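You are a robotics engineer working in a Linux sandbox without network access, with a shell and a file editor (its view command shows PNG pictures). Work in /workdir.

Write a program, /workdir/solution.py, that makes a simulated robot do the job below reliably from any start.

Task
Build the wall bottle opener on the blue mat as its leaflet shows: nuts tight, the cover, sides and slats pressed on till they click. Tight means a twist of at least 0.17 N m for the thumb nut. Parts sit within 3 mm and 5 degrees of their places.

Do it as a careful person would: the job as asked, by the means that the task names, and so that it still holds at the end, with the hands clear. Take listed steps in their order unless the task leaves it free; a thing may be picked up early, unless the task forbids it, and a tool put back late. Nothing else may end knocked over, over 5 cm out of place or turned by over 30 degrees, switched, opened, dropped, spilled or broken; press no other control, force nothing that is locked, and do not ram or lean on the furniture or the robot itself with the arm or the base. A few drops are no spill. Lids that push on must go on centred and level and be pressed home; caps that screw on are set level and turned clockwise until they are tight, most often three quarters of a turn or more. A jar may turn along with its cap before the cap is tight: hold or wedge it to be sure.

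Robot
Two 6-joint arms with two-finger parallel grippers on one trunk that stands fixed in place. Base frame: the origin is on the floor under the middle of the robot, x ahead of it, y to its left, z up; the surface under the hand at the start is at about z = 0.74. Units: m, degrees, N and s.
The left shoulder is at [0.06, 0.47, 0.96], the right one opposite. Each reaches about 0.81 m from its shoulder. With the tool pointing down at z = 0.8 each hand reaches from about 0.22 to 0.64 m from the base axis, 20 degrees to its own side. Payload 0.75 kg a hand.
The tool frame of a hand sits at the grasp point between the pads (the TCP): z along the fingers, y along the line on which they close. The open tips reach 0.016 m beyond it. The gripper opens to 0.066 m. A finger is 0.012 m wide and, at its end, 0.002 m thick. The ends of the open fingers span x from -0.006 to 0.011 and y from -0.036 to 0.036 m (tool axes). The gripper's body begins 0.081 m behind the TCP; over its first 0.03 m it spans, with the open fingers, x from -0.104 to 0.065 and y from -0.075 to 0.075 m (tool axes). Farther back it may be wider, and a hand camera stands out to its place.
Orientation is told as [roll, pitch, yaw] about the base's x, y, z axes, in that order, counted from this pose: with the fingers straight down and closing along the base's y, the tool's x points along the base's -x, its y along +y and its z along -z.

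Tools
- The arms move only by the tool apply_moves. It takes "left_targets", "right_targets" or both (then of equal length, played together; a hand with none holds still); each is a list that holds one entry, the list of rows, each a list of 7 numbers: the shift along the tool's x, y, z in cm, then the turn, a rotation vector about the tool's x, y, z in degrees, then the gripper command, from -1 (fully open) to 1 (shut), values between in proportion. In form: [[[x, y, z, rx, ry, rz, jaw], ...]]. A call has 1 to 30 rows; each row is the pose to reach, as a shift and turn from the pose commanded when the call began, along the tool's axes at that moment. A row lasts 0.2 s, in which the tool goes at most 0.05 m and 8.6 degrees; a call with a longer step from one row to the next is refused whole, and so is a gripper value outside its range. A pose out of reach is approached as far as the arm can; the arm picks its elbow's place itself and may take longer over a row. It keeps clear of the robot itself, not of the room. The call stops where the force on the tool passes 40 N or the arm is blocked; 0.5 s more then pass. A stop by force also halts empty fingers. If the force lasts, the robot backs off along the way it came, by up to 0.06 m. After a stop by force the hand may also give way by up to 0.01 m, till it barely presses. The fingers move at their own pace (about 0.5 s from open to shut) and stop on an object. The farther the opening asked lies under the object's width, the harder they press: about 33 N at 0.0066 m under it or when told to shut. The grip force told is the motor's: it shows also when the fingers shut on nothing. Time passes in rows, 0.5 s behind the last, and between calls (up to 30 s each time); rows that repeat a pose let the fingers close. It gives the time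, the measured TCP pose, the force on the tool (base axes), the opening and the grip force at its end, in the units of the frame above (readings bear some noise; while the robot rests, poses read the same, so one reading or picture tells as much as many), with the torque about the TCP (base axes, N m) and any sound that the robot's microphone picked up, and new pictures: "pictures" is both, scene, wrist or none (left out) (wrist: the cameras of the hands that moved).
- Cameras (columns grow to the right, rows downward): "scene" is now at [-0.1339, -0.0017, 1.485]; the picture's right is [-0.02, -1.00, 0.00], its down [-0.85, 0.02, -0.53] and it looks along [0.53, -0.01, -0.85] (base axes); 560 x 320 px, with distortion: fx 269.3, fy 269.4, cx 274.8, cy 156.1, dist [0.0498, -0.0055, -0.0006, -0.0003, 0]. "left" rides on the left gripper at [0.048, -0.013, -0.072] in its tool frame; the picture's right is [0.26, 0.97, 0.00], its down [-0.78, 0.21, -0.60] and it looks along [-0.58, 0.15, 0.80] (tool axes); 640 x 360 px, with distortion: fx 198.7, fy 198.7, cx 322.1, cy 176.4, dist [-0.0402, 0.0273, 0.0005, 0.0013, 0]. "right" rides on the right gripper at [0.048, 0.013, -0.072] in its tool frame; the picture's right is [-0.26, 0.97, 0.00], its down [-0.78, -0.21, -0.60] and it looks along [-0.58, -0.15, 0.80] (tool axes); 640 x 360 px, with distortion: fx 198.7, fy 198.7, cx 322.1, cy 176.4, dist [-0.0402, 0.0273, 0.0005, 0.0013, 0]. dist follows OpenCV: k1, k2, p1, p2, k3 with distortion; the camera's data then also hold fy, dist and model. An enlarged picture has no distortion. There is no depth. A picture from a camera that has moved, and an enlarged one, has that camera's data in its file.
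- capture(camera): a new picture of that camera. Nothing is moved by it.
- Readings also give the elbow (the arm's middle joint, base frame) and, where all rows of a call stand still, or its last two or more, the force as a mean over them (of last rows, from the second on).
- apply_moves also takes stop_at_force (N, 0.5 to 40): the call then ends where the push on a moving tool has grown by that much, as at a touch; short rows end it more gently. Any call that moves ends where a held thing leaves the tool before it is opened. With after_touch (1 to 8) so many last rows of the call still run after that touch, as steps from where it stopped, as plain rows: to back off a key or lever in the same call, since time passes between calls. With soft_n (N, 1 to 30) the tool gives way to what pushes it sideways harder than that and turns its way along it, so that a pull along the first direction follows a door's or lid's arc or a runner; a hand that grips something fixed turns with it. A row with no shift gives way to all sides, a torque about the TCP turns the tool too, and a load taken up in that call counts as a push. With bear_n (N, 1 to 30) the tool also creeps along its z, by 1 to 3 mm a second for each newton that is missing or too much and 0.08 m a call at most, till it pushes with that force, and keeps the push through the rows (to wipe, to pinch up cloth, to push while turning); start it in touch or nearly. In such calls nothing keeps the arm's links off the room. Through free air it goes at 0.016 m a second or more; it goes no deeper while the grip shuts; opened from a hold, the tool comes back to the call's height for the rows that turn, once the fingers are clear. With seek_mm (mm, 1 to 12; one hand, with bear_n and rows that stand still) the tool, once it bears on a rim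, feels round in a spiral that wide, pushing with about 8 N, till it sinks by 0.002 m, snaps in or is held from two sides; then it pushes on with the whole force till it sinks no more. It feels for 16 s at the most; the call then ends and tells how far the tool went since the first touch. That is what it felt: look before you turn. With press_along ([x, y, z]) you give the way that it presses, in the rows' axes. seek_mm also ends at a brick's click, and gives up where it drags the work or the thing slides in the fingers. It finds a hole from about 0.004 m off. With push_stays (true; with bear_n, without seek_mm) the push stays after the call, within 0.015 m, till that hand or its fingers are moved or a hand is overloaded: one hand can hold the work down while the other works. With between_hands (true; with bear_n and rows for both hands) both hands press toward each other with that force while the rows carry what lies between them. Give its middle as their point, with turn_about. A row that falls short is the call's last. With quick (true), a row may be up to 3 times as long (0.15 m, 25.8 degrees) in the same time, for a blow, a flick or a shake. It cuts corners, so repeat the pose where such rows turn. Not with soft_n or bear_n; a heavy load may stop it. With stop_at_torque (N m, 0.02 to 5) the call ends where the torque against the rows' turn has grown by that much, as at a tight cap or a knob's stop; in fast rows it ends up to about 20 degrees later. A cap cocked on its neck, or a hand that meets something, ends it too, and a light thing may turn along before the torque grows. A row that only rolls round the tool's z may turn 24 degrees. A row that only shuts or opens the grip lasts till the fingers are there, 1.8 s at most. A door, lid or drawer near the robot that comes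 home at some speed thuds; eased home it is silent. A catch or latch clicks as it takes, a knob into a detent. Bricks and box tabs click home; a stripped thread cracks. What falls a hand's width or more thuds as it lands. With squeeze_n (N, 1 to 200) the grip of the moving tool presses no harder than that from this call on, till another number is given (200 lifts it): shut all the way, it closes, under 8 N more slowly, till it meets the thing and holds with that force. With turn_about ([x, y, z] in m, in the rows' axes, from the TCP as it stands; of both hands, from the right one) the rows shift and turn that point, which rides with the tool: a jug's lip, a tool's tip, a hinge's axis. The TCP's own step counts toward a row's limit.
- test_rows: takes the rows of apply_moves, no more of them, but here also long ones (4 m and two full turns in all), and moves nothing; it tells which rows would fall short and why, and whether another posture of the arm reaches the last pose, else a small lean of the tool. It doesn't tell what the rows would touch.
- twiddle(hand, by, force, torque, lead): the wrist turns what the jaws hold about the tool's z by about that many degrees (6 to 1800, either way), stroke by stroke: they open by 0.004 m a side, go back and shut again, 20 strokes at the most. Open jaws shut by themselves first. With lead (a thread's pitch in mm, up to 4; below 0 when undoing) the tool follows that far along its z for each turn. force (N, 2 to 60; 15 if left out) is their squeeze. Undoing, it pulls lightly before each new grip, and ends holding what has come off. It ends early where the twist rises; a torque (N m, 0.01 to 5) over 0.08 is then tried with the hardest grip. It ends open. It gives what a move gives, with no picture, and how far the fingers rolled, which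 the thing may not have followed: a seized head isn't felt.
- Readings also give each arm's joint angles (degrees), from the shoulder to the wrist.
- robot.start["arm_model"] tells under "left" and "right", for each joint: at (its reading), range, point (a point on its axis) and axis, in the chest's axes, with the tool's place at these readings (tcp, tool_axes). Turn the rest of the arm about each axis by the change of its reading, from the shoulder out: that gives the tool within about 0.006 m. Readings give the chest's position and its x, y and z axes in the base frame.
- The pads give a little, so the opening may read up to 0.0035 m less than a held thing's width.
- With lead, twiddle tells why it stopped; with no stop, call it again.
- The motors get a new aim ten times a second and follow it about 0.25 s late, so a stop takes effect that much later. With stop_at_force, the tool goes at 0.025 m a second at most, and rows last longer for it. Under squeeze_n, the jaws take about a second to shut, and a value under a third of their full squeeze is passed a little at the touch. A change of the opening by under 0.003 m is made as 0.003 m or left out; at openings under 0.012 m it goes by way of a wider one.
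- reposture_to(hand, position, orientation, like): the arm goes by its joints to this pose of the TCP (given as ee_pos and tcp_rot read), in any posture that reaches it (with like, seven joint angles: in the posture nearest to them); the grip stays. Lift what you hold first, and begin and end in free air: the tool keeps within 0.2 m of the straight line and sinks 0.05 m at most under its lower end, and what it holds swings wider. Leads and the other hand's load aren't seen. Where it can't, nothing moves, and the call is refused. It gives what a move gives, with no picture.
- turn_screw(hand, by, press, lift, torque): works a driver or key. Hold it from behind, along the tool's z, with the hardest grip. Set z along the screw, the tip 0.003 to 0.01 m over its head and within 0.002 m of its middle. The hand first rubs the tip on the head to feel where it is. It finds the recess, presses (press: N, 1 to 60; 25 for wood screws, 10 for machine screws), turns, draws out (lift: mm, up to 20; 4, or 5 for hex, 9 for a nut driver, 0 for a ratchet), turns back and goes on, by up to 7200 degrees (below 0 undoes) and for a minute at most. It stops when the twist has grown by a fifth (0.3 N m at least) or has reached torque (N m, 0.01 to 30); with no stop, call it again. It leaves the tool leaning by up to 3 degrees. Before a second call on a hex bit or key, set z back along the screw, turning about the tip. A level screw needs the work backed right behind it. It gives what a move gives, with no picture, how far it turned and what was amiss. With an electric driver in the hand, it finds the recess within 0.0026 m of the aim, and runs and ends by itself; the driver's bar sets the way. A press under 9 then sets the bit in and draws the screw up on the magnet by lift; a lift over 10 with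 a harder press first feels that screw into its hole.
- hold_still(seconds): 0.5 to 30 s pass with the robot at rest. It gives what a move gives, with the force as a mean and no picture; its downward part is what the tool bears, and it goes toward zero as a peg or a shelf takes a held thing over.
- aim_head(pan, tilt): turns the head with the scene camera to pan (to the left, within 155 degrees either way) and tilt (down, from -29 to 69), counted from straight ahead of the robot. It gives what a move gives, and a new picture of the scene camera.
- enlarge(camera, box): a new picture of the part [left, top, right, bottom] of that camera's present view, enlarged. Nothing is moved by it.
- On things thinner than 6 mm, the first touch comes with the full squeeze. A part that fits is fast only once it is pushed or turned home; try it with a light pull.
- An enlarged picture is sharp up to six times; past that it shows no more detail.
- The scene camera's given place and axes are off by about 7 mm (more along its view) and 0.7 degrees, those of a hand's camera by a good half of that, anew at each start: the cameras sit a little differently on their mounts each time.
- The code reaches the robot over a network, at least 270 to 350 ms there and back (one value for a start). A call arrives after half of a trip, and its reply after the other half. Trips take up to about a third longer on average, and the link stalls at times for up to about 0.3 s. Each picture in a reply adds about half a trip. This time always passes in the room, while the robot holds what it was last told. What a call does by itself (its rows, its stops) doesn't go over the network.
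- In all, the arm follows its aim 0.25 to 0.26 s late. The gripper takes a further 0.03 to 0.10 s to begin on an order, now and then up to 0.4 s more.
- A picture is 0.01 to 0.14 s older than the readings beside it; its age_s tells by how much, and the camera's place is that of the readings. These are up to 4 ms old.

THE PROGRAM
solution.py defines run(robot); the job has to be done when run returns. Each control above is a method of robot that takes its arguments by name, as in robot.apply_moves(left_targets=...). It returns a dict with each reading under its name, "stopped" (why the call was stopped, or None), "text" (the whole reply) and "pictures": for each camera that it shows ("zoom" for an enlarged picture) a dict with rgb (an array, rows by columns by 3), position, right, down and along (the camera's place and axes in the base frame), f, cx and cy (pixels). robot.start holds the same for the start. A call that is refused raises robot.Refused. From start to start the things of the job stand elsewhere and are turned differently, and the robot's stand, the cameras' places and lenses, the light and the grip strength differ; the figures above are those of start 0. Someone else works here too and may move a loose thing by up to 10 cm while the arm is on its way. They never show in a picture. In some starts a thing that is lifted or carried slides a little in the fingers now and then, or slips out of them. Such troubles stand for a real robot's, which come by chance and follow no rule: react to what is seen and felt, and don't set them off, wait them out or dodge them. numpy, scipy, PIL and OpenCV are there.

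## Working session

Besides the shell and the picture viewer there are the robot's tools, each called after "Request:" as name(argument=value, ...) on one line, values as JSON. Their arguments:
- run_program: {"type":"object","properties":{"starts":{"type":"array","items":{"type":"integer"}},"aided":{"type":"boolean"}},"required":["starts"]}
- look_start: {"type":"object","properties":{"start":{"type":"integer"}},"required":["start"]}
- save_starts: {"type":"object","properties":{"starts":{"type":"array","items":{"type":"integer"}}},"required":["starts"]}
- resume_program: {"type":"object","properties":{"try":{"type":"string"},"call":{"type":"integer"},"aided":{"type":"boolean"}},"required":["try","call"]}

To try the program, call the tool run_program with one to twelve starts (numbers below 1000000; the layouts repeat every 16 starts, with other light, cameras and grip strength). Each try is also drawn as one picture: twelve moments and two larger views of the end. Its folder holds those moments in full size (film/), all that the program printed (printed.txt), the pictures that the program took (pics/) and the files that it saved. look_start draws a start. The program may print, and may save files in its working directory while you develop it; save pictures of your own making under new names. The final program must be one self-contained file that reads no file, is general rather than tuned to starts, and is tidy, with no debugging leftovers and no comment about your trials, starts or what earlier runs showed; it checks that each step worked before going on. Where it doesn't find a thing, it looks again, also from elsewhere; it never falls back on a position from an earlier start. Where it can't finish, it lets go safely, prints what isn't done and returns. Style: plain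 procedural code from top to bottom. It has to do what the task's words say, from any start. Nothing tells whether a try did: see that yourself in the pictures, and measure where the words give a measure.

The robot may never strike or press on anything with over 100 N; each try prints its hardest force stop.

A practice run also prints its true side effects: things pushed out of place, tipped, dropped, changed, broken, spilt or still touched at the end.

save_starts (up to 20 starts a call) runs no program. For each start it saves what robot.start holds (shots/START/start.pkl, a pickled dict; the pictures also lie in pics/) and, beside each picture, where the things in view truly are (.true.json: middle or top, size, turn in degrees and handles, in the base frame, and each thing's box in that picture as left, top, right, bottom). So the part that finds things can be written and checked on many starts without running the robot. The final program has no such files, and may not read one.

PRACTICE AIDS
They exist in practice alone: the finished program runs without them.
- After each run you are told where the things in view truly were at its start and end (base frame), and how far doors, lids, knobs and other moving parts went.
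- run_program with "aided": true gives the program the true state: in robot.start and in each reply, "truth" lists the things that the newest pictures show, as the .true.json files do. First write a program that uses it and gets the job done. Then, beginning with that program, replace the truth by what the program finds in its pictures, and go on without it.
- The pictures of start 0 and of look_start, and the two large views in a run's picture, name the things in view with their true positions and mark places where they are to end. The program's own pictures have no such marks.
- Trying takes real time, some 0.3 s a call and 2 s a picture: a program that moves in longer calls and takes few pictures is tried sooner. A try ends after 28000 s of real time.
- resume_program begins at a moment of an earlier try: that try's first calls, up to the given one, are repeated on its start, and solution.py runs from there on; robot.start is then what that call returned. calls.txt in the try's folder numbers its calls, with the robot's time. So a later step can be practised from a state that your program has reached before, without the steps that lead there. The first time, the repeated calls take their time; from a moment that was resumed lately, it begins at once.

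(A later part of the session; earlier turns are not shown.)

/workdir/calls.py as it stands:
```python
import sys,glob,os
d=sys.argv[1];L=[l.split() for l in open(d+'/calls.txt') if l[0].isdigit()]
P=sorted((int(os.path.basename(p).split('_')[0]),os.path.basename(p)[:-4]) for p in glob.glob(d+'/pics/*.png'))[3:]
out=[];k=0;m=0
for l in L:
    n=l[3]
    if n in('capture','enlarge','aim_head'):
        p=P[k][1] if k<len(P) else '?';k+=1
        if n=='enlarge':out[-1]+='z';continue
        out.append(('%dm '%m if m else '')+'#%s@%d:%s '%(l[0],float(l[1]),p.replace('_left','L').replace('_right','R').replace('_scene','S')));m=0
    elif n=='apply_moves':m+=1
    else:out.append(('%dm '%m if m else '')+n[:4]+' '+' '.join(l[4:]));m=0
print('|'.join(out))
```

Request:
run_program(starts=[154,159,160,162,163,164,166,169,170,171,172,175])

```text
start 154: the program ran to its end; ended at 1071 s after 539 calls; force stops 0; side effects: none; picture: runs/047_start154/film.png
truly, at the start (base frame, m): back board middle [0.542, 0.032, 0.766], turned 96.0 degrees; pale plinth middle [0.32, 0.185, 0.757], turned -90.0 degrees; cast opener middle [0.403, 0.185, 0.762], turned -90.0 degrees; crate bottom middle [0.413, 0.04, 0.771], turned -90.0 degrees; magnet slug middle [0.362, -0.198, 0.75], turned -90.0 degrees; thumb nut middle [0.533, 0.255, 0.75], turned 90.0 degrees; crate side middle [0.313, 0.04, 0.777], turned -90.0 degrees; crate slat middle [0.362, -0.06, 0.757], turned -92.0 degrees; thumb nut middle [0.584, 0.249, 0.75], turned -9.0 degrees; crate side middle [0.363, 0.04, 0.777], turned -90.0 degrees; crate slat middle [0.359, -0.137, 0.757], turned -94.0 degrees; magnet cover middle [0.592, -0.193, 0.753], turned 177.0 degrees; end panel middle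 [0.505, 0.304, 0.874], turned 0.0 degrees; end panel middle [0.505, 0.368, 0.874], turned 0.0 degrees; long divider middle [0.335, 0.407, 0.786], turned -90.0 degrees; short divider middle [0.505, 0.433, 0.781], turned 0.0 degrees
truly, at the end (base frame, m): back board middle [0.551, 0.025, 0.767], turned 124.0 degrees; pale plinth middle [0.602, -0.05, 0.767], turned -56.0 degrees; cast opener middle [0.601, -0.05, 0.782], turned 124.0 degrees; crate bottom middle [0.413, 0.04, 0.771], turned -90.0 degrees; magnet slug middle [0.362, -0.198, 0.75], turned -90.0 degrees; thumb nut middle [0.626, -0.087, 0.787], turned -110.0 degrees; crate side middle [0.313, 0.04, 0.777], turned -90.0 degrees; crate slat middle [0.362, -0.06, 0.757], turned -92.0 degrees; thumb nut middle [0.576, -0.012, 0.788], turned -115.0 degrees; crate side middle [0.363, 0.04, 0.777], turned -90.0 degrees; crate slat middle [0.359, -0.137, 0.757], turned -94.0 degrees; magnet cover middle [0.592, -0.193, 0.753], turned 177.0 degrees; long divider middle [0.335, 0.407, 0.786], turned -90.0 degrees; end panel middle [0.505, 0.368, 0.874], turned 0.0 degrees; end panel middle [0.505, 0.304, 0.874], turned 0.0 degrees; short divider middle [0.505, 0.433, 0.781], turned 0.0 degrees
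Not done: nut, slug, cover, bottom, side, side, slat, slat

start 159: the program ran to its end; ended at 1221 s after 681 calls; force stops 0; side effects: none; picture: runs/047_start159/film.png
truly, at the start (base frame, m): back board middle [0.535, -0.01, 0.766], turned -90.0 degrees; pale plinth middle [0.314, 0.136, 0.757], turned -90.0 degrees; cast opener middle [0.393, 0.135, 0.762], turned -91.0 degrees; crate bottom middle [0.413, -0.01, 0.771], turned -90.0 degrees; magnet slug middle [0.45, -0.063, 0.751], turned 165.0 degrees; thumb nut middle [0.514, 0.201, 0.75], turned 90.0 degrees; crate side middle [0.313, -0.01, 0.777], turned -90.0 degrees; crate slat middle [0.36, -0.104, 0.757], turned -80.0 degrees; thumb nut middle [0.573, 0.201, 0.75], turned 88.0 degrees; crate side middle [0.363, -0.01, 0.777], turned -90.0 degrees; crate slat middle [0.363, -0.185, 0.757], turned -90.0 degrees; magnet cover middle [0.484, -0.228, 0.753], turned 35.0 degrees; end panel middle [0.505, 0.255, 0.874], turned 0.0 degrees; end panel middle [0.505, 0.318, 0.874], turned 0.0 degrees; long divider middle [0.335, 0.358, 0.786], turned -90.0 degrees; short divider middle [0.505, 0.383, 0.781], turned 0.0 degrees
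truly, at the end (base frame, m): back board middle [0.533, -0.008, 0.766], turned -90.0 degrees; pale plinth middle [0.534, 0.082, 0.767], turned -90.0 degrees; cast opener middle [0.534, 0.082, 0.782], turned -90.0 degrees; crate bottom middle [0.531, -0.154, 0.778], turned 179.0 degrees; thumb nut middle [0.534, 0.037, 0.787], turned -86.0 degrees; crate side middle [0.489, -0.115, 0.783], turned -91.0 degrees; crate slat middle [0.532, -0.145, 0.809], turned -90.0 degrees; thumb nut middle [0.534, 0.127, 0.787], turned 21.0 degrees; crate side middle [0.575, -0.116, 0.783], turned -91.0 degrees; crate slat middle [0.532, -0.087, 0.809], turned 89.0 degrees; magnet cover middle [0.533, -0.024, 0.775], turned -8.0 degrees; long divider middle [0.335, 0.358, 0.786], turned -90.0 degrees; end panel middle [0.505, 0.318, 0.874], turned 0.0 degrees; end panel middle [0.505, 0.255, 0.874], turned 0.0 degrees; handle bar middle [0.295, 0.648, 0.761], turned -90.0 degrees; short divider middle [0.505, 0.443, 0.781], turned 0.0 degrees
The bottle opener is built.

start 160: the program ran to its end; ended at 1254 s after 707 calls; force stops 0; side effects: none; picture: runs/047_start160/film.png
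truly, at the start (base frame, m): back board middle [0.535, 0.04, 0.766], turned -90.0 degrees; pale plinth middle [0.32, 0.185, 0.757], turned -90.0 degrees; cast opener middle [0.394, 0.183, 0.762], turned -89.0 degrees; crate bottom middle [0.413, 0.04, 0.771], turned -90.0 degrees; magnet slug middle [0.259, 0.128, 0.75], turned -24.0 degrees; thumb nut middle [0.632, 0.212, 0.75], turned -102.0 degrees; crate side middle [0.313, 0.04, 0.777], turned -90.0 degrees; crate slat middle [0.358, -0.044, 0.757], turned -86.0 degrees; thumb nut middle [0.525, 0.255, 0.75], turned -102.0 degrees; crate side middle [0.363, 0.04, 0.777], turned -90.0 degrees; crate slat middle [0.36, -0.14, 0.757], turned -90.0 degrees; magnet cover middle [0.601, -0.193, 0.753], turned 38.0 degrees; end panel middle [0.505, 0.304, 0.874], turned 0.0 degrees; end panel middle [0.505, 0.368, 0.874], turned 0.0 degrees; long divider middle [0.335, 0.407, 0.786], turned -90.0 degrees
truly, at the end (base frame, m): back board middle [0.534, 0.041, 0.766], turned -90.0 degrees; pale plinth middle [0.534, 0.131, 0.767], turned 90.0 degrees; cast opener middle [0.533, 0.131, 0.782], turned -90.0 degrees; crate bottom middle [0.534, -0.107, 0.778], turned -180.0 degrees; thumb nut middle [0.533, 0.086, 0.787], turned 149.0 degrees; crate side middle [0.577, -0.067, 0.783], turned -90.0 degrees; crate slat middle [0.535, -0.096, 0.809], turned -90.0 degrees; thumb nut middle [0.533, 0.176, 0.787], turned -156.0 degrees; crate side middle [0.491, -0.068, 0.783], turned -90.0 degrees; crate slat middle [0.534, -0.038, 0.809], turned -90.0 degrees; magnet cover middle [0.534, 0.025, 0.775], turned 82.0 degrees; long divider middle [0.335, 0.407, 0.786], turned -90.0 degrees; end panel middle [0.505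, 0.368, 0.874], turned 0.0 degrees; end panel middle [0.505, 0.304, 0.874], turned 0.0 degrees; short divider middle [0.505, 0.433, 0.781], turned 0.0 degrees; short divider middle [0.505, 0.493, 0.781], turned 0.0 degrees
The bottle opener is built.

start 162: the program ran to its end; ended at 1278 s after 746 calls; force stops 0; side effects: none; picture: runs/047_start162/film.png
truly, at the start (base frame, m): back board middle [0.585, 0.04, 0.766], turned -90.0 degrees; pale plinth middle [0.37, 0.185, 0.757], turned -90.0 degrees; cast opener middle [0.467, 0.163, 0.762], turned -55.0 degrees; crate bottom middle [0.463, 0.04, 0.771], turned -90.0 degrees; magnet slug middle [0.613, -0.174, 0.75], turned 7.0 degrees; thumb nut middle [0.501, 0.043, 0.75], turned 69.0 degrees; crate side middle [0.363, 0.04, 0.777], turned -90.0 degrees; crate slat middle [0.412, -0.079, 0.757], turned -97.0 degrees; thumb nut middle [0.508, 0.255, 0.75], turned -148.0 degrees; crate side middle [0.413, 0.04, 0.777], turned -90.0 degrees; crate slat middle [0.412, -0.135, 0.757], turned -90.0 degrees; magnet cover middle [0.673, -0.207, 0.753], turned -135.0 degrees; end panel middle [0.555, 0.304, 0.874], turned 0.0 degrees; long divider middle [0.385, 0.407, 0.786], turned -90.0 degrees; end panel middle [0.555, 0.368, 0.874], turned 0.0 degrees
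truly, at the end (base frame, m): back board middle [0.578, 0.039, 0.766], turned -88.0 degrees; pale plinth middle [0.575, 0.129, 0.767], turned 92.0 degrees; cast opener middle [0.575, 0.129, 0.782], turned -88.0 degrees; crate bottom middle [0.583, -0.107, 0.778], turned -178.0 degrees; thumb nut middle [0.573, 0.174, 0.787], turned 21.0 degrees; crate side middle [0.624, -0.067, 0.783], turned -88.0 degrees; crate slat middle [0.582, -0.098, 0.809], turned -89.0 degrees; thumb nut middle [0.576, 0.084, 0.787], turned 65.0 degrees; crate side middle [0.538, -0.07, 0.783], turned -88.0 degrees; crate slat middle [0.58, -0.04, 0.809], turned -89.0 degrees; magnet cover middle [0.578, 0.023, 0.775], turned -132.0 degrees; long divider middle [0.385, 0.407, 0.786], turned -90.0 degrees; end panel middle [0.555, 0.368, 0.874], turned 0.0 degrees; end panel middle [0.555, 0.304, 0.874], turned 0.0 degrees; short divider middle [0.555, 0.433, 0.781], turned 0.0 degrees; handle bar middle [0.345, 0.698, 0.761], turned -90.0 degrees
The bottle opener is built.

start 163: the program ran to its end; ended at 1176 s after 655 calls; force stops 0; side effects: none; picture: runs/047_start163/film.png
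truly, at the start (base frame, m): back board middle [0.535, 0.04, 0.766], turned -90.0 degrees; pale plinth middle [0.32, 0.185, 0.757], turned -90.0 degrees; cast opener middle [0.394, 0.166, 0.762], turned -85.0 degrees; crate bottom middle [0.413, 0.04, 0.771], turned -90.0 degrees; magnet slug middle [0.34, -0.203, 0.75], turned -97.0 degrees; thumb nut middle [0.479, 0.263, 0.75], turned -179.0 degrees; crate side middle [0.313, 0.04, 0.777], turned -90.0 degrees; crate slat middle [0.363, -0.057, 0.757], turned -93.0 degrees; thumb nut middle [0.59, 0.263, 0.75], turned -146.0 degrees; crate side middle [0.363, 0.04, 0.777], turned -90.0 degrees; crate slat middle [0.362, -0.138, 0.757], turned -90.0 degrees; magnet cover middle [0.482, -0.2, 0.753], turned 166.0 degrees; end panel middle [0.505, 0.305, 0.874], turned 0.0 degrees; end panel middle [0.505, 0.368, 0.874], turned 0.0 degrees; long divider middle [0.335, 0.408, 0.786], turned -90.0 degrees; short divider middle [0.505, 0.433, 0.781], turned 0.0 degrees
truly, at the end (base frame, m): back board middle [0.531, 0.041, 0.766], turned -90.0 degrees; pale plinth middle [0.532, 0.131, 0.767], turned 89.0 degrees; cast opener middle [0.532, 0.13, 0.782], turned -91.0 degrees; crate bottom middle [0.53, -0.106, 0.778], turned 180.0 degrees; thumb nut middle [0.532, 0.086, 0.787], turned 36.0 degrees; crate side middle [0.488, -0.067, 0.783], turned -91.0 degrees; crate slat middle [0.531, -0.096, 0.809], turned -91.0 degrees; thumb nut middle [0.532, 0.176, 0.787], turned 140.0 degrees; crate side middle [0.574, -0.067, 0.783], turned -91.0 degrees; crate slat middle [0.531, -0.038, 0.809], turned -91.0 degrees; magnet cover middle [0.531, 0.025, 0.775], turned -128.0 degrees; long divider middle [0.335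, 0.408, 0.786], turned -90.0 degrees; end panel middle [0.505, 0.368, 0.874], turned 0.0 degrees; end panel middle [0.505, 0.305, 0.874], turned 0.0 degrees; short divider middle [0.505, 0.433, 0.781], turned 0.0 degrees; short divider middle [0.505, 0.493, 0.781], turned 0.0 degrees
The bottle opener is built.

start 164: the program ran to its end; ended at 701 s after 241 calls; force stops 0; side effects: none; picture: runs/047_start164/film.png
truly, at the start (base frame, m): back board middle [0.571, -0.033, 0.766], turned -93.0 degrees; pale plinth middle [0.37, 0.135, 0.757], turned -90.0 degrees; cast opener middle [0.453, 0.135, 0.762], turned -90.0 degrees; crate bottom middle [0.463, -0.01, 0.771], turned -90.0 degrees; magnet slug middle [0.423, -0.243, 0.75], turned -46.0 degrees; thumb nut middle [0.52, 0.181, 0.75], turned 158.0 degrees; crate side middle [0.363, -0.01, 0.777], turned -90.0 degrees; crate slat middle [0.413, -0.102, 0.757], turned -84.0 degrees; thumb nut middle [0.661, 0.188, 0.75], turned -49.0 degrees; crate side middle [0.413, -0.01, 0.777], turned -90.0 degrees; crate slat middle [0.412, -0.185, 0.757], turned -90.0 degrees; magnet cover middle [0.561, -0.251, 0.753], turned -58.0 degrees; end panel middle [0.555, 0.254, 0.874], turned 0.0 degrees; long divider middle [0.385, 0.357, 0.786], turned -90.0 degrees; end panel middle [0.555, 0.318, 0.874], turned 0.0 degrees; short divider middle [0.555, 0.383, 0.781], turned 0.0 degrees
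truly, at the end (base frame, m): back board middle [0.571, -0.01, 0.766], turned -91.0 degrees; pale plinth middle [0.572, 0.08, 0.767], turned -91.0 degrees; cast opener middle [0.502, 0.094, 0.762], turned -91.0 degrees; crate bottom middle [0.463, -0.01, 0.771], turned -90.0 degrees; magnet slug middle [0.423, -0.243, 0.75], turned -46.0 degrees; thumb nut middle [0.52, 0.181, 0.75], turned 158.0 degrees; crate side middle [0.363, -0.01, 0.777], turned -90.0 degrees; crate slat middle [0.413, -0.102, 0.757], turned -84.0 degrees; thumb nut middle [0.661, 0.188, 0.75], turned -49.0 degrees; crate side middle [0.413, -0.01, 0.777], turned -90.0 degrees; crate slat middle [0.412, -0.185, 0.757], turned -90.0 degrees; magnet cover middle [0.561, -0.251, 0.753], turned -58.0 degrees; long divider middle [0.385, 0.357, 0.786], turned -90.0 degrees; handle bar middle [0.345, 0.648, 0.761], turned -90.0 degrees; end panel middle [0.555, 0.318, 0.874], turned 0.0 degrees; top rail middle [0.4, 0.648, 0.757], turned -90.0 degrees
Not done: opener, nut, nut, slug, cover, bottom, side, side, slat, slat

start 166: the program ran to its end; ended at 1247 s after 684 calls; force stops 0; side effects: none; picture: runs/047_start166/film.png
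truly, at the start (base frame, m): back board middle [0.535, 0.04, 0.766], turned -90.0 degrees; pale plinth middle [0.32, 0.185, 0.757], turned -90.0 degrees; cast opener middle [0.397, 0.186, 0.762], turned -90.0 degrees; crate bottom middle [0.413, 0.04, 0.771], turned -90.0 degrees; magnet slug middle [0.274, -0.068, 0.75], turned -101.0 degrees; thumb nut middle [0.551, 0.249, 0.75], turned 125.0 degrees; crate side middle [0.313, 0.04, 0.777], turned -90.0 degrees; crate slat middle [0.363, -0.065, 0.757], turned -90.0 degrees; thumb nut middle [0.453, 0.105, 0.751], turned 7.0 degrees; crate side middle [0.363, 0.04, 0.777], turned -90.0 degrees; crate slat middle [0.358, -0.126, 0.757], turned -91.0 degrees; magnet cover middle [0.571, -0.213, 0.753], turned -80.0 degrees; end panel middle [0.505, 0.304, 0.874], turned 0.0 degrees; end panel middle [0.505, 0.368, 0.874], turned 0.0 degrees; long divider middle [0.335, 0.407, 0.786], turned -90.0 degrees; short divider middle [0.505, 0.433, 0.781], turned 0.0 degrees
truly, at the end (base frame, m): back board middle [0.534, 0.039, 0.766], turned -90.0 degrees; pale plinth middle [0.535, 0.13, 0.767], turned 90.0 degrees; cast opener middle [0.535, 0.13, 0.782], turned -90.0 degrees; crate bottom middle [0.532, -0.107, 0.778], turned 179.0 degrees; thumb nut middle [0.535, 0.174, 0.787], turned 68.0 degrees; crate side middle [0.49, -0.068, 0.783], turned -91.0 degrees; crate slat middle [0.533, -0.098, 0.809], turned -90.0 degrees; thumb nut middle [0.534, 0.084, 0.787], turned -94.0 degrees; crate side middle [0.576, -0.069, 0.783], turned -90.0 degrees; crate slat middle [0.533, -0.04, 0.809], turned -91.0 degrees; magnet cover middle [0.534, 0.023, 0.775], turned -63.0 degrees; long divider middle [0.335,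 0.407, 0.786], turned -90.0 degrees; end panel middle [0.505, 0.368, 0.874], turned 0.0 degrees; end panel middle [0.505, 0.304, 0.874], turned 0.0 degrees; short divider middle [0.505, 0.433, 0.781], turned 0.0 degrees; short divider middle [0.505, 0.493, 0.781], turned 0.0 degrees
The bottle opener is built.

start 169: the program ran to its end; ended at 1383 s after 767 calls; force stops 0; side effects: none; picture: runs/047_start169/film.png
truly, at the start (base frame, m): back board middle [0.585, 0.09, 0.766], turned -90.0 degrees; pale plinth middle [0.37, 0.235, 0.757], turned -90.0 degrees; cast opener middle [0.446, 0.218, 0.762], turned -87.0 degrees; crate bottom middle [0.463, 0.09, 0.771], turned -90.0 degrees; magnet slug middle [0.497, -0.157, 0.75], turned 18.0 degrees; thumb nut middle [0.544, 0.294, 0.75], turned -139.0 degrees; crate side middle [0.363, 0.09, 0.777], turned -90.0 degrees; crate slat middle [0.41, 0.001, 0.757], turned -81.0 degrees; thumb nut middle [0.69, 0.277, 0.75], turned -130.0 degrees; crate side middle [0.413, 0.09, 0.777], turned -90.0 degrees; crate slat middle [0.411, -0.08, 0.757], turned -85.0 degrees; magnet cover middle [0.681, -0.135, 0.753], turned -115.0 degrees; end panel middle [0.555, 0.354, 0.874], turned 0.0 degrees; end panel middle [0.555, 0.418, 0.874], turned 0.0 degrees; long divider middle [0.385, 0.457, 0.786], turned -90.0 degrees; short divider middle [0.555, 0.483, 0.781], turned 0.0 degrees
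truly, at the end (base frame, m): back board middle [0.589, 0.089, 0.766], turned -93.0 degrees; pale plinth middle [0.593, 0.179, 0.767], turned 87.0 degrees; cast opener middle [0.593, 0.179, 0.782], turned -93.0 degrees; thumb nut middle [0.591, 0.134, 0.787], turned 50.0 degrees; crate side middle [0.627, -0.021, 0.783], turned -93.0 degrees; crate slat middle [0.582, -0.048, 0.809], turned -93.0 degrees; thumb nut middle [0.596, 0.223, 0.787], turned -166.0 degrees; crate side middle [0.541, -0.017, 0.783], turned -93.0 degrees; crate slat middle [0.585, 0.01, 0.809], turned -93.0 degrees; magnet cover middle [0.588, 0.073, 0.775], turned 24.0 degrees; long divider middle [0.385, 0.457, 0.786], turned -90.0 degrees; end panel middle [0.555, 0.418, 0.874], turned 0.0 degrees; end panel middle [0.555, 0.354, 0.874], turned 0.0 degrees; short divider middle [0.555, 0.483, 0.781], turned 0.0 degrees; short divider middle [0.555, 0.543, 0.781], turned 0.0 degrees; handle bar middle [0.345, 0.748, 0.761], turned -90.0 degrees
The bottle opener is built.

start 170: the program ran to its end; ended at 1083 s after 564 calls; force stops 0; side effects: none; picture: runs/047_start170/film.png
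truly, at the start (base frame, m): back board middle [0.542, 0.032, 0.766], turned 96.0 degrees; pale plinth middle [0.32, 0.185, 0.757], turned -90.0 degrees; cast opener middle [0.403, 0.185, 0.762], turned -90.0 degrees; crate bottom middle [0.413, 0.04, 0.771], turned -90.0 degrees; magnet slug middle [0.362, -0.198, 0.75], turned -90.0 degrees; thumb nut middle [0.533, 0.255, 0.75], turned 90.0 degrees; crate side middle [0.313, 0.04, 0.777], turned -90.0 degrees; crate slat middle [0.362, -0.06, 0.757], turned -92.0 degrees; thumb nut middle [0.584, 0.249, 0.75], turned -9.0 degrees; crate side middle [0.363, 0.04, 0.777], turned -90.0 degrees; crate slat middle [0.359, -0.137, 0.757], turned -94.0 degrees; magnet cover middle [0.592, -0.193, 0.753], turned 177.0 degrees; end panel middle [0.505, 0.304, 0.874], turned 0.0 degrees; end panel middle [0.505, 0.368, 0.874], turned 0.0 degrees; long divider middle [0.335, 0.407, 0.786], turned -90.0 degrees; short divider middle [0.505, 0.433, 0.781], turned 0.0 degrees
truly, at the end (base frame, m): back board middle [0.542, 0.032, 0.766], turned 106.0 degrees; pale plinth middle [0.568, -0.055, 0.767], turned -74.0 degrees; cast opener middle [0.568, -0.055, 0.782], turned 106.0 degrees; crate bottom middle [0.413, 0.04, 0.771], turned -90.0 degrees; magnet slug middle [0.362, -0.198, 0.75], turned -90.0 degrees; thumb nut middle [0.58, -0.098, 0.787], turned -98.0 degrees; crate side middle [0.313, 0.04, 0.777], turned -90.0 degrees; crate slat middle [0.362, -0.06, 0.757], turned -92.0 degrees; thumb nut middle [0.555, -0.011, 0.787], turned -105.0 degrees; crate side middle [0.363, 0.039, 0.777], turned -90.0 degrees; crate slat middle [0.359, -0.137, 0.757], turned -94.0 degrees; magnet cover middle [0.595,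 -0.198, 0.753], turned 174.0 degrees; long divider middle [0.335, 0.407, 0.786], turned -90.0 degrees; end panel middle [0.505, 0.368, 0.874], turned 0.0 degrees; end panel middle [0.505, 0.304, 0.874], turned 0.0 degrees; short divider middle [0.505, 0.433, 0.781], turned 0.0 degrees
Not done: nut, slug, cover, bottom, side, side, slat, slat

start 171: the program ran to its end; ended at 1655 s after 907 calls; force stops 0; side effects: none; picture: runs/047_start171/film.png
truly, at the start (base frame, m): back board middle [0.535, 0.14, 0.766], turned -90.0 degrees; pale plinth middle [0.32, 0.285, 0.757], turned -90.0 degrees; cast opener middle [0.384, 0.267, 0.762], turned -91.0 degrees; crate bottom middle [0.413, 0.14, 0.771], turned -90.0 degrees; magnet slug middle [0.591, -0.093, 0.75], turned -132.0 degrees; thumb nut middle [0.647, 0.33, 0.75], turned -170.0 degrees; crate side middle [0.313, 0.14, 0.777], turned -90.0 degrees; crate slat middle [0.363, 0.055, 0.757], turned -92.0 degrees; thumb nut middle [0.545, 0.362, 0.75], turned 158.0 degrees; crate side middle [0.363, 0.14, 0.777], turned -90.0 degrees; crate slat middle [0.367, -0.033, 0.757], turned -90.0 degrees; magnet cover middle [0.535, -0.1, 0.753], turned -133.0 degrees; end panel middle [0.505, 0.404, 0.874], turned 0.0 degrees; end panel middle [0.505, 0.468, 0.874], turned 0.0 degrees; short divider middle [0.505, 0.533, 0.781], turned 0.0 degrees; long divider middle [0.335, 0.507, 0.786], turned -90.0 degrees
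truly, at the end (base frame, m): back board middle [0.532, 0.142, 0.766], turned -92.0 degrees; pale plinth middle [0.535, 0.232, 0.767], turned 89.0 degrees; cast opener middle [0.535, 0.232, 0.782], turned -91.0 degrees; crate bottom middle [0.527, -0.005, 0.778], turned 178.0 degrees; thumb nut middle [0.533, 0.186, 0.787], turned 45.0 degrees; crate side middle [0.388, 0.138, 0.763], turned 90.0 degrees; crate slat middle [0.363, 0.055, 0.757], turned -92.0 degrees; thumb nut middle [0.536, 0.276, 0.787], turned 71.0 degrees; crate side middle [0.572, 0.032, 0.783], turned -91.0 degrees; crate slat middle [0.367, -0.033, 0.757], turned -90.0 degrees; magnet cover middle [0.532, 0.126, 0.775], turned -34.0 degrees; long divider middle [0.335, 0.507, 0.786], turned -90.0 degrees; end panel middle [0.505, 0.404, 0.874], turned 0.0 degrees; end panel middle [0.505, 0.468, 0.874], turned 0.0 degrees; short divider middle [0.505, 0.533, 0.781], turned 0.0 degrees; short divider middle [0.505, 0.593, 0.781], turned 0.0 degrees
Not done: side, slat, slat

start 172: the program ran to its end; ended at 1467 s after 874 calls; force stops 0; side effects: none; picture: runs/047_start172/film.png
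truly, at the start (base frame, m): back board middle [0.561, -0.073, 0.766], turned -91.0 degrees; pale plinth middle [0.32, 0.085, 0.757], turned -90.0 degrees; cast opener middle [0.426, 0.084, 0.762], turned -19.0 degrees; crate bottom middle [0.413, -0.06, 0.771], turned -90.0 degrees; magnet slug middle [0.463, -0.114, 0.752], turned 91.0 degrees; thumb nut middle [0.656, 0.174, 0.75], turned 96.0 degrees; crate side middle [0.313, -0.06, 0.777], turned -90.0 degrees; crate slat middle [0.363, -0.165, 0.757], turned -90.0 degrees; thumb nut middle [0.56, 0.142, 0.75], turned 36.0 degrees; crate side middle [0.363, -0.06, 0.777], turned -90.0 degrees; crate slat middle [0.363, -0.235, 0.757], turned -90.0 degrees; magnet cover middle [0.493, -0.304, 0.753], turned -120.0 degrees; end panel middle [0.505, 0.205, 0.874], turned 0.0 degrees; end panel middle [0.505, 0.268, 0.874], turned 0.0 degrees; long divider middle [0.335, 0.308, 0.786], turned -90.0 degrees; short divider middle [0.505, 0.333, 0.781], turned 0.0 degrees
truly, at the end (base frame, m): back board middle [0.533, -0.061, 0.766], turned -88.0 degrees; pale plinth middle [0.529, 0.03, 0.767], turned -88.0 degrees; cast opener middle [0.529, 0.03, 0.782], turned -88.0 degrees; crate bottom middle [0.539, -0.208, 0.778], turned -178.0 degrees; magnet slug middle [0.533, -0.077, 0.772], turned 133.0 degrees; thumb nut middle [0.527, 0.074, 0.787], turned 82.0 degrees; crate side middle [0.494, -0.171, 0.783], turned -88.0 degrees; crate slat middle [0.538, -0.198, 0.809], turned 92.0 degrees; thumb nut middle [0.531, -0.016, 0.787], turned -77.0 degrees; crate side middle [0.58, -0.167, 0.783], turned -88.0 degrees; crate slat middle [0.536, -0.14, 0.809], turned 92.0 degrees; magnet cover middle [0.533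, -0.077, 0.775], turned -168.0 degrees; long divider middle [0.335, 0.308, 0.786], turned -90.0 degrees; handle bar middle [0.295, 0.598, 0.761], turned -90.0 degrees; top rail middle [0.35, 0.598, 0.757], turned -90.0 degrees; end panel middle [0.505, 0.268, 0.874], turned 0.0 degrees
The bottle opener is built.

start 175: the program ran to its end; ended at 1264 s after 697 calls; force stops 0; side effects: none; picture: runs/047_start175/film.png
truly, at the start (base frame, m): back board middle [0.535, -0.01, 0.766], turned -90.0 degrees; pale plinth middle [0.315, 0.135, 0.757], turned -90.0 degrees; cast opener middle [0.393, 0.135, 0.762], turned -91.0 degrees; crate bottom middle [0.413, -0.01, 0.771], turned -90.0 degrees; magnet slug middle [0.45, -0.063, 0.751], turned 165.0 degrees; thumb nut middle [0.514, 0.201, 0.75], turned 90.0 degrees; crate side middle [0.313, -0.01, 0.777], turned -90.0 degrees; crate slat middle [0.36, -0.104, 0.757], turned -80.0 degrees; thumb nut middle [0.573, 0.201, 0.75], turned 88.0 degrees; crate side middle [0.363, -0.01, 0.777], turned -90.0 degrees; crate slat middle [0.363, -0.185, 0.757], turned -90.0 degrees; magnet cover middle [0.484, -0.229, 0.753], turned 35.0 degrees; end panel middle [0.505, 0.254, 0.874], turned 0.0 degrees; end panel middle [0.505, 0.318, 0.874], turned 0.0 degrees; long divider middle [0.335, 0.357, 0.786], turned -90.0 degrees; short divider middle [0.505, 0.383, 0.781], turned 0.0 degrees
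truly, at the end (base frame, m): back board middle [0.534, -0.009, 0.766], turned -90.0 degrees; pale plinth middle [0.534, 0.08, 0.767], turned 90.0 degrees; cast opener middle [0.535, 0.081, 0.782], turned -90.0 degrees; crate bottom middle [0.534, -0.156, 0.778], turned 180.0 degrees; thumb nut middle [0.534, 0.036, 0.787], turned -87.0 degrees; crate side middle [0.491, -0.117, 0.783], turned -90.0 degrees; crate slat middle [0.534, -0.146, 0.809], turned -90.0 degrees; thumb nut middle [0.535, 0.126, 0.787], turned 24.0 degrees; crate side middle [0.577, -0.117, 0.783], turned -90.0 degrees; crate slat middle [0.534, -0.088, 0.809], turned 90.0 degrees; magnet cover middle [0.534, -0.025, 0.775], turned -7.0 degrees; long divider middle [0.335, 0.357, 0.786], turned -90.0 degrees; end panel middle [0.505, 0.318, 0.874], turned 0.0 degrees; end panel middle [0.505, 0.254, 0.874], turned 0.0 degrees; handle bar middle [0.295, 0.648, 0.761], turned -90.0 degrees; short divider middle [0.505, 0.443, 0.781], turned 0.0 degrees
The bottle opener is built.
```

```bash
cd /workdir && export PYTHONPATH=.:$PYTHONPATH OMP_NUM_THREADS=1 && python3 calls.py runs/047_start170 | tail -n 130 | cut -c1-220
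```

```text
repo |repo |#3@5:003S |#4@6:004S zzzz|2m #11@25:012L z|1m #14@28:015L z|1m #17@30:019L |1m #19@35:021L |1m #21@40:024L |4m #26@53:031R z|1m #29@55:034R z|1m #32@58:038R |1m #34@62:040R |1m #36@67:043R |1m #38@81:046R z|7
```

View /workdir/runs/047_start170/film.png

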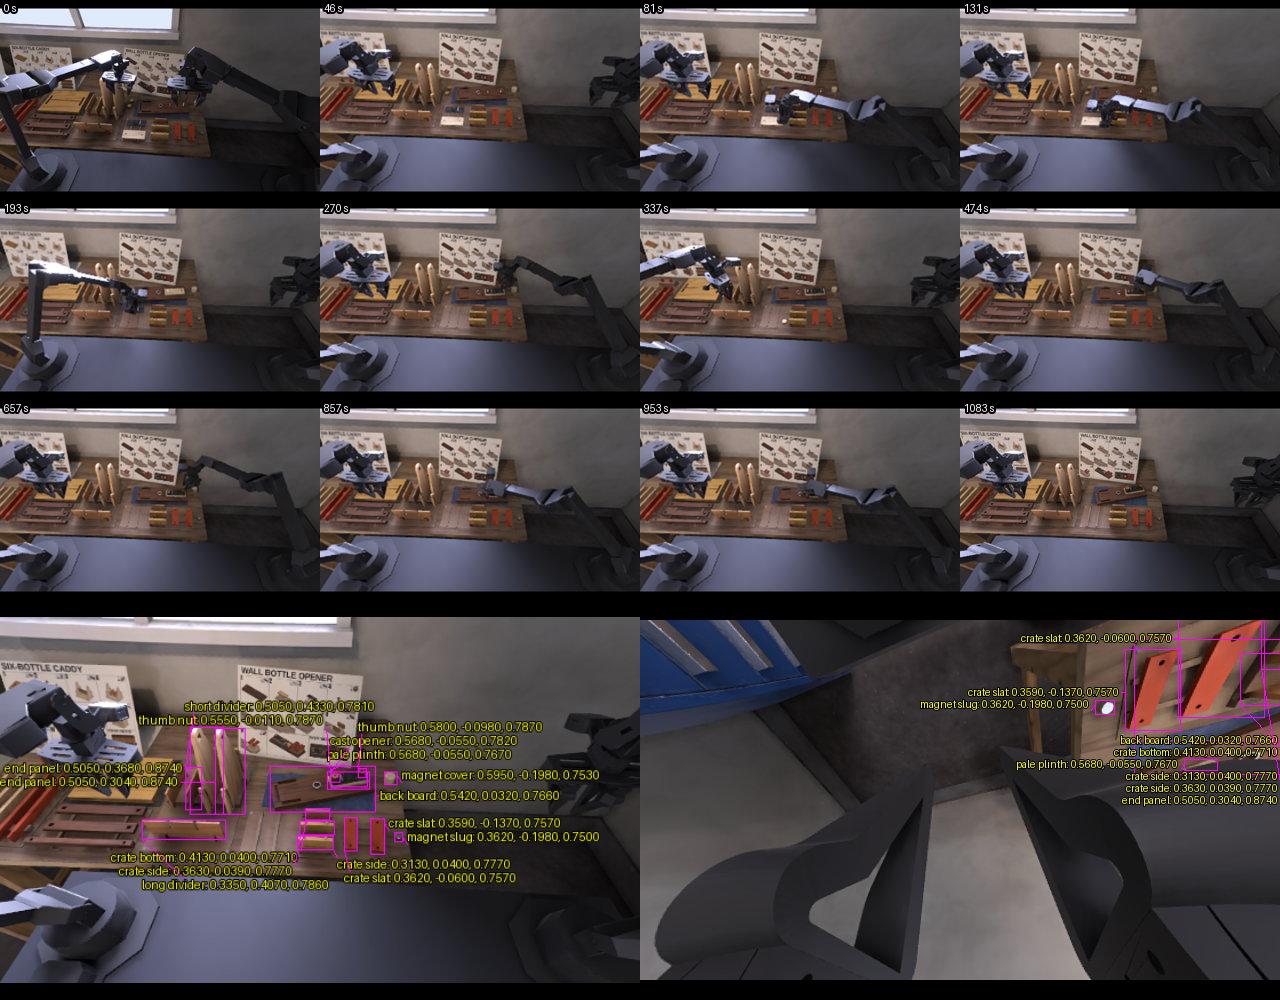

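```bash
cd /workdir && cat src/h_run.py
```

```text
# ---------------------------------------------------------------- the job

# The leaflet's steps: the part, and its place on the board (mm and degrees).
STEPS = [(kind, flat(u * MM, v * MM, z * MM, yaw * DEG)) for kind, u, v, z, yaw in (
    ('plinth', -90, 0, 20, 0), ('opener', -90, 0, 30, 0), ('nut', -135, 0, 35, 0), ('nut', -45, 0, 35, 0),
    ('slug', 16, 0, 20, 0), ('cover', 16, 0, 20, 0), ('bottom', 147.15, 0, 12, 90),
    ('side', 108, 43, 10.6, 0), ('side', 108, -43, 10.6, 0), ('slat', 137, 0, 62.6, 0), ('slat', 79, 0, 62.6, 0))]


def do_step(job, kind, place):
    """Brings a part of this kind to its place, making up for what goes wrong. Returns whether that step is done."""
    job['failures'] = 0
    for _ in range(40):
        plan = plan_step(job, kind, place)
        job['log']('PLAN', kind, plan and (plan['move'], plan['arm']['hand'], round(float(plan['cost']), 1), round(-np.arcsin(plan['grasp'][2, 0]) / DEG), np.round(carry(plan['grasp'], TIP) * 1e3)))
        arm, part, worked = None, None, False
        if plan is None:
            useless = [body for body in job['parts'] if body['kind'] == kind and body['state'] == 'loose']
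            job['sought in vain'] = [(kind, middle_of(body)) for body in useless] * 2
        elif plan['move'] == 'slide':
            worked = slide_board(job, plan)
        else:
            arm, part = plan['arm'], plan['part']
            part['place'] = invert(job['board']['pose']) @ plan['goal']
            if pick_up(job, plan):
                worked = put_down(job, arm, plan['goal']) if plan['move'] == 'rest' else fit_part(job, arm)
            if worked and plan['move'] == 'fit':
                return kind != 'nut' or any(screw_tight(job, part) for _ in range(2))
        if not worked and not (plan and 'outdated' in plan):
            job['log']('FAILED', kind)
            job['failures'] += 1 if plan else 3
            known = arm is not None and arm['held'] is not None and free_hand(job, arm)
            if job['failures'] > 17:
                break
            survey(job, None if known else part)
    return False


def centre_board(job):
    """Slides the board back to the mat's middle as far as it has left that."""
    for _ in range(4):
        plan = plan_centring(job)
        if plan is None:
            return
        if not slide_board(job, plan):
            survey(job)


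def steps_for(job):
    """The leaflet's steps, with the side that is farther from the robot before the other."""
    steps = list(STEPS)
    steps[7:9] = sorted(steps[7:9], key=lambda step: -(job['board']['pose'] @ step[1])[0, 3])
    return steps


def make_job(robot):
    return {'robot': robot, 'arms': [make_arm(robot, hand) for hand in HANDS], 'scene fix': np.eye(4), 'parts': [],
            'overviews': [], 'first places': [], 'sought in vain': [], 'blocked rests': [], 'failures': 0}


def run(robot):
    job = make_job(robot)
    left = list(STEPS)
    try:
        if not get_ready(job):
            print('Nothing is done: the board and the mat were not found.')
            return
        left = steps_for(job)
        while left and do_step(job, *left[0]):
            left.pop(0)
            if len(left) in (3, 0):
                centre_board(job)
    except robot.Refused as refusal:
        print('The robot refused a call:', refusal)
    try:
        for arm in job['arms']:
            if arm['held'] is not None:
                free_hand(job, arm)
            go_home(job, arm)
    except robot.Refused as refusal:
        print('The hands could not be taken clear:', refusal)
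    print('Not done: ' + ', '.join(kind for kind, _ in left) if left else 'The bottle opener is built.')
```

```bash
cd /workdir && export PYTHONPATH=.:$PYTHONPATH OMP_NUM_THREADS=1 && python3 calls.py runs/047_start170 | fold -w 220; echo; echo; python3 calls.py runs/047_start154 | fold -w 220
```

```text
repo |repo |#3@5:003S |#4@6:004S zzzz|2m #11@25:012L z|1m #14@28:015L z|1m #17@30:019L |1m #19@35:021L |1m #21@40:024L |4m #26@53:031R z|1m #29@55:034R z|1m #32@58:038R |1m #34@62:040R |1m #36@67:043R |1m #38@81:046R z|7
m repo |3m #51@105:062S zzzz|2m #58@126:070R z|7m #67@143:081R z|2m #71@148:086R z|6m #79@159:095R z|3m #84@165:101R z|2m #88@188:106L z|7m #97@209:117L z|4m #103@218:124L z|4m #109@237:131R z|5m #116@251:139R z|2m #120@
255:143R z|4m #126@263:150R z|3m #131@269:155R z|3m #136@289:162L z|9m #147@316:174L z|5m #154@327:182L z|4m #160@346:189R z|5m #167@361:197R z|2m #171@365:201R z|5m #178@374:208R z|11m #191@394:222R z|2m #195@404:227R z
|15m #212@440:245R z|15m #229@477:264R z|17m #248@514:284R z|15m #265@550:302R z|15m #282@586:320R z|16m repo |1m #302@627:342R z|11m repo |1m #317@653:357R z|1m #320@657:361R z|3m #325@672:366L z|8m #335@691:376L z|2m #
339@695:381L z|3m #344@701:386L z|10m #356@719:398L z|4m #362@733:405R z|15m #379@765:422R z|15m #396@796:440R z|15m #413@827:458R z|15m #430@860:476R z|15m #447@891:493R z|15m #464@924:511R z|15m #481@956:529R z|14m rep
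o |1m #499@990:547R z|7m #508@1004:557R z|7m #517@1016:566R z|7m #526@1028:575R z|2m #530@1033:579R z|7m #539@1045:588R z|5m #546@1054:595R z|5m #553@1064:603R z|5m #560@1073:610R z


repo |repo |#3@5:003S |#4@6:004S zzzz|2m #11@27:012L z|1m #14@30:015L z|1m #17@33:019L |1m #19@37:022L |1m #21@42:024L |4m #26@56:032R z|1m #29@59:035R z|1m #32@62:039R |1m #34@66:042R |1m #36@71:044R |1m #38@85:048R z|9
m #49@106:062R z|3m #54@111:067R z|7m #63@124:078R z|3m #68@131:084R z|3m #73@155:090L z|7m #82@177:101L z|4m #88@186:108L z|4m #94@209:115R z|5m #101@223:124R z|2m #105@229:128R z|3m #110@235:133R z|3m #115@242:139R z|3
m #120@263:145L z|10m #132@294:159L z|4m #138@303:166L z|4m #144@322:173R z|5m #151@336:181R z|2m #155@341:185R z|3m #160@347:190R z|11m #173@368:204R z|2m #177@379:209R z|15m #194@417:228R z|15m #211@452:246R z|15m #228
@489:264R z|15m #245@526:283R z|15m #262@562:301R z|14m repo |1m #280@599:320R z|9m repo |1m #293@621:334R z|1m #296@625:337R z|3m #301@641:343L z|8m #311@661:353L z|2m #315@666:357L z|3m #320@672:362L z|10m #332@692:375
L z|4m #338@706:381R z|15m #355@741:399R z|15m #372@775:417R z|15m #389@809:435R z|15m #406@841:453R z|17m #425@877:472R z|15m #442@909:490R z|15m #459@943:508R z|14m repo |1m #477@977:526R z|5m repo |2m #487@993:537R z|
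7m #496@1006:546R z|5m #503@1016:553R z|2m #507@1022:557R z|5m #514@1032:565R z|5m #521@1041:572R z|5m #528@1051:579R z|5m #535@1060:586R z
```

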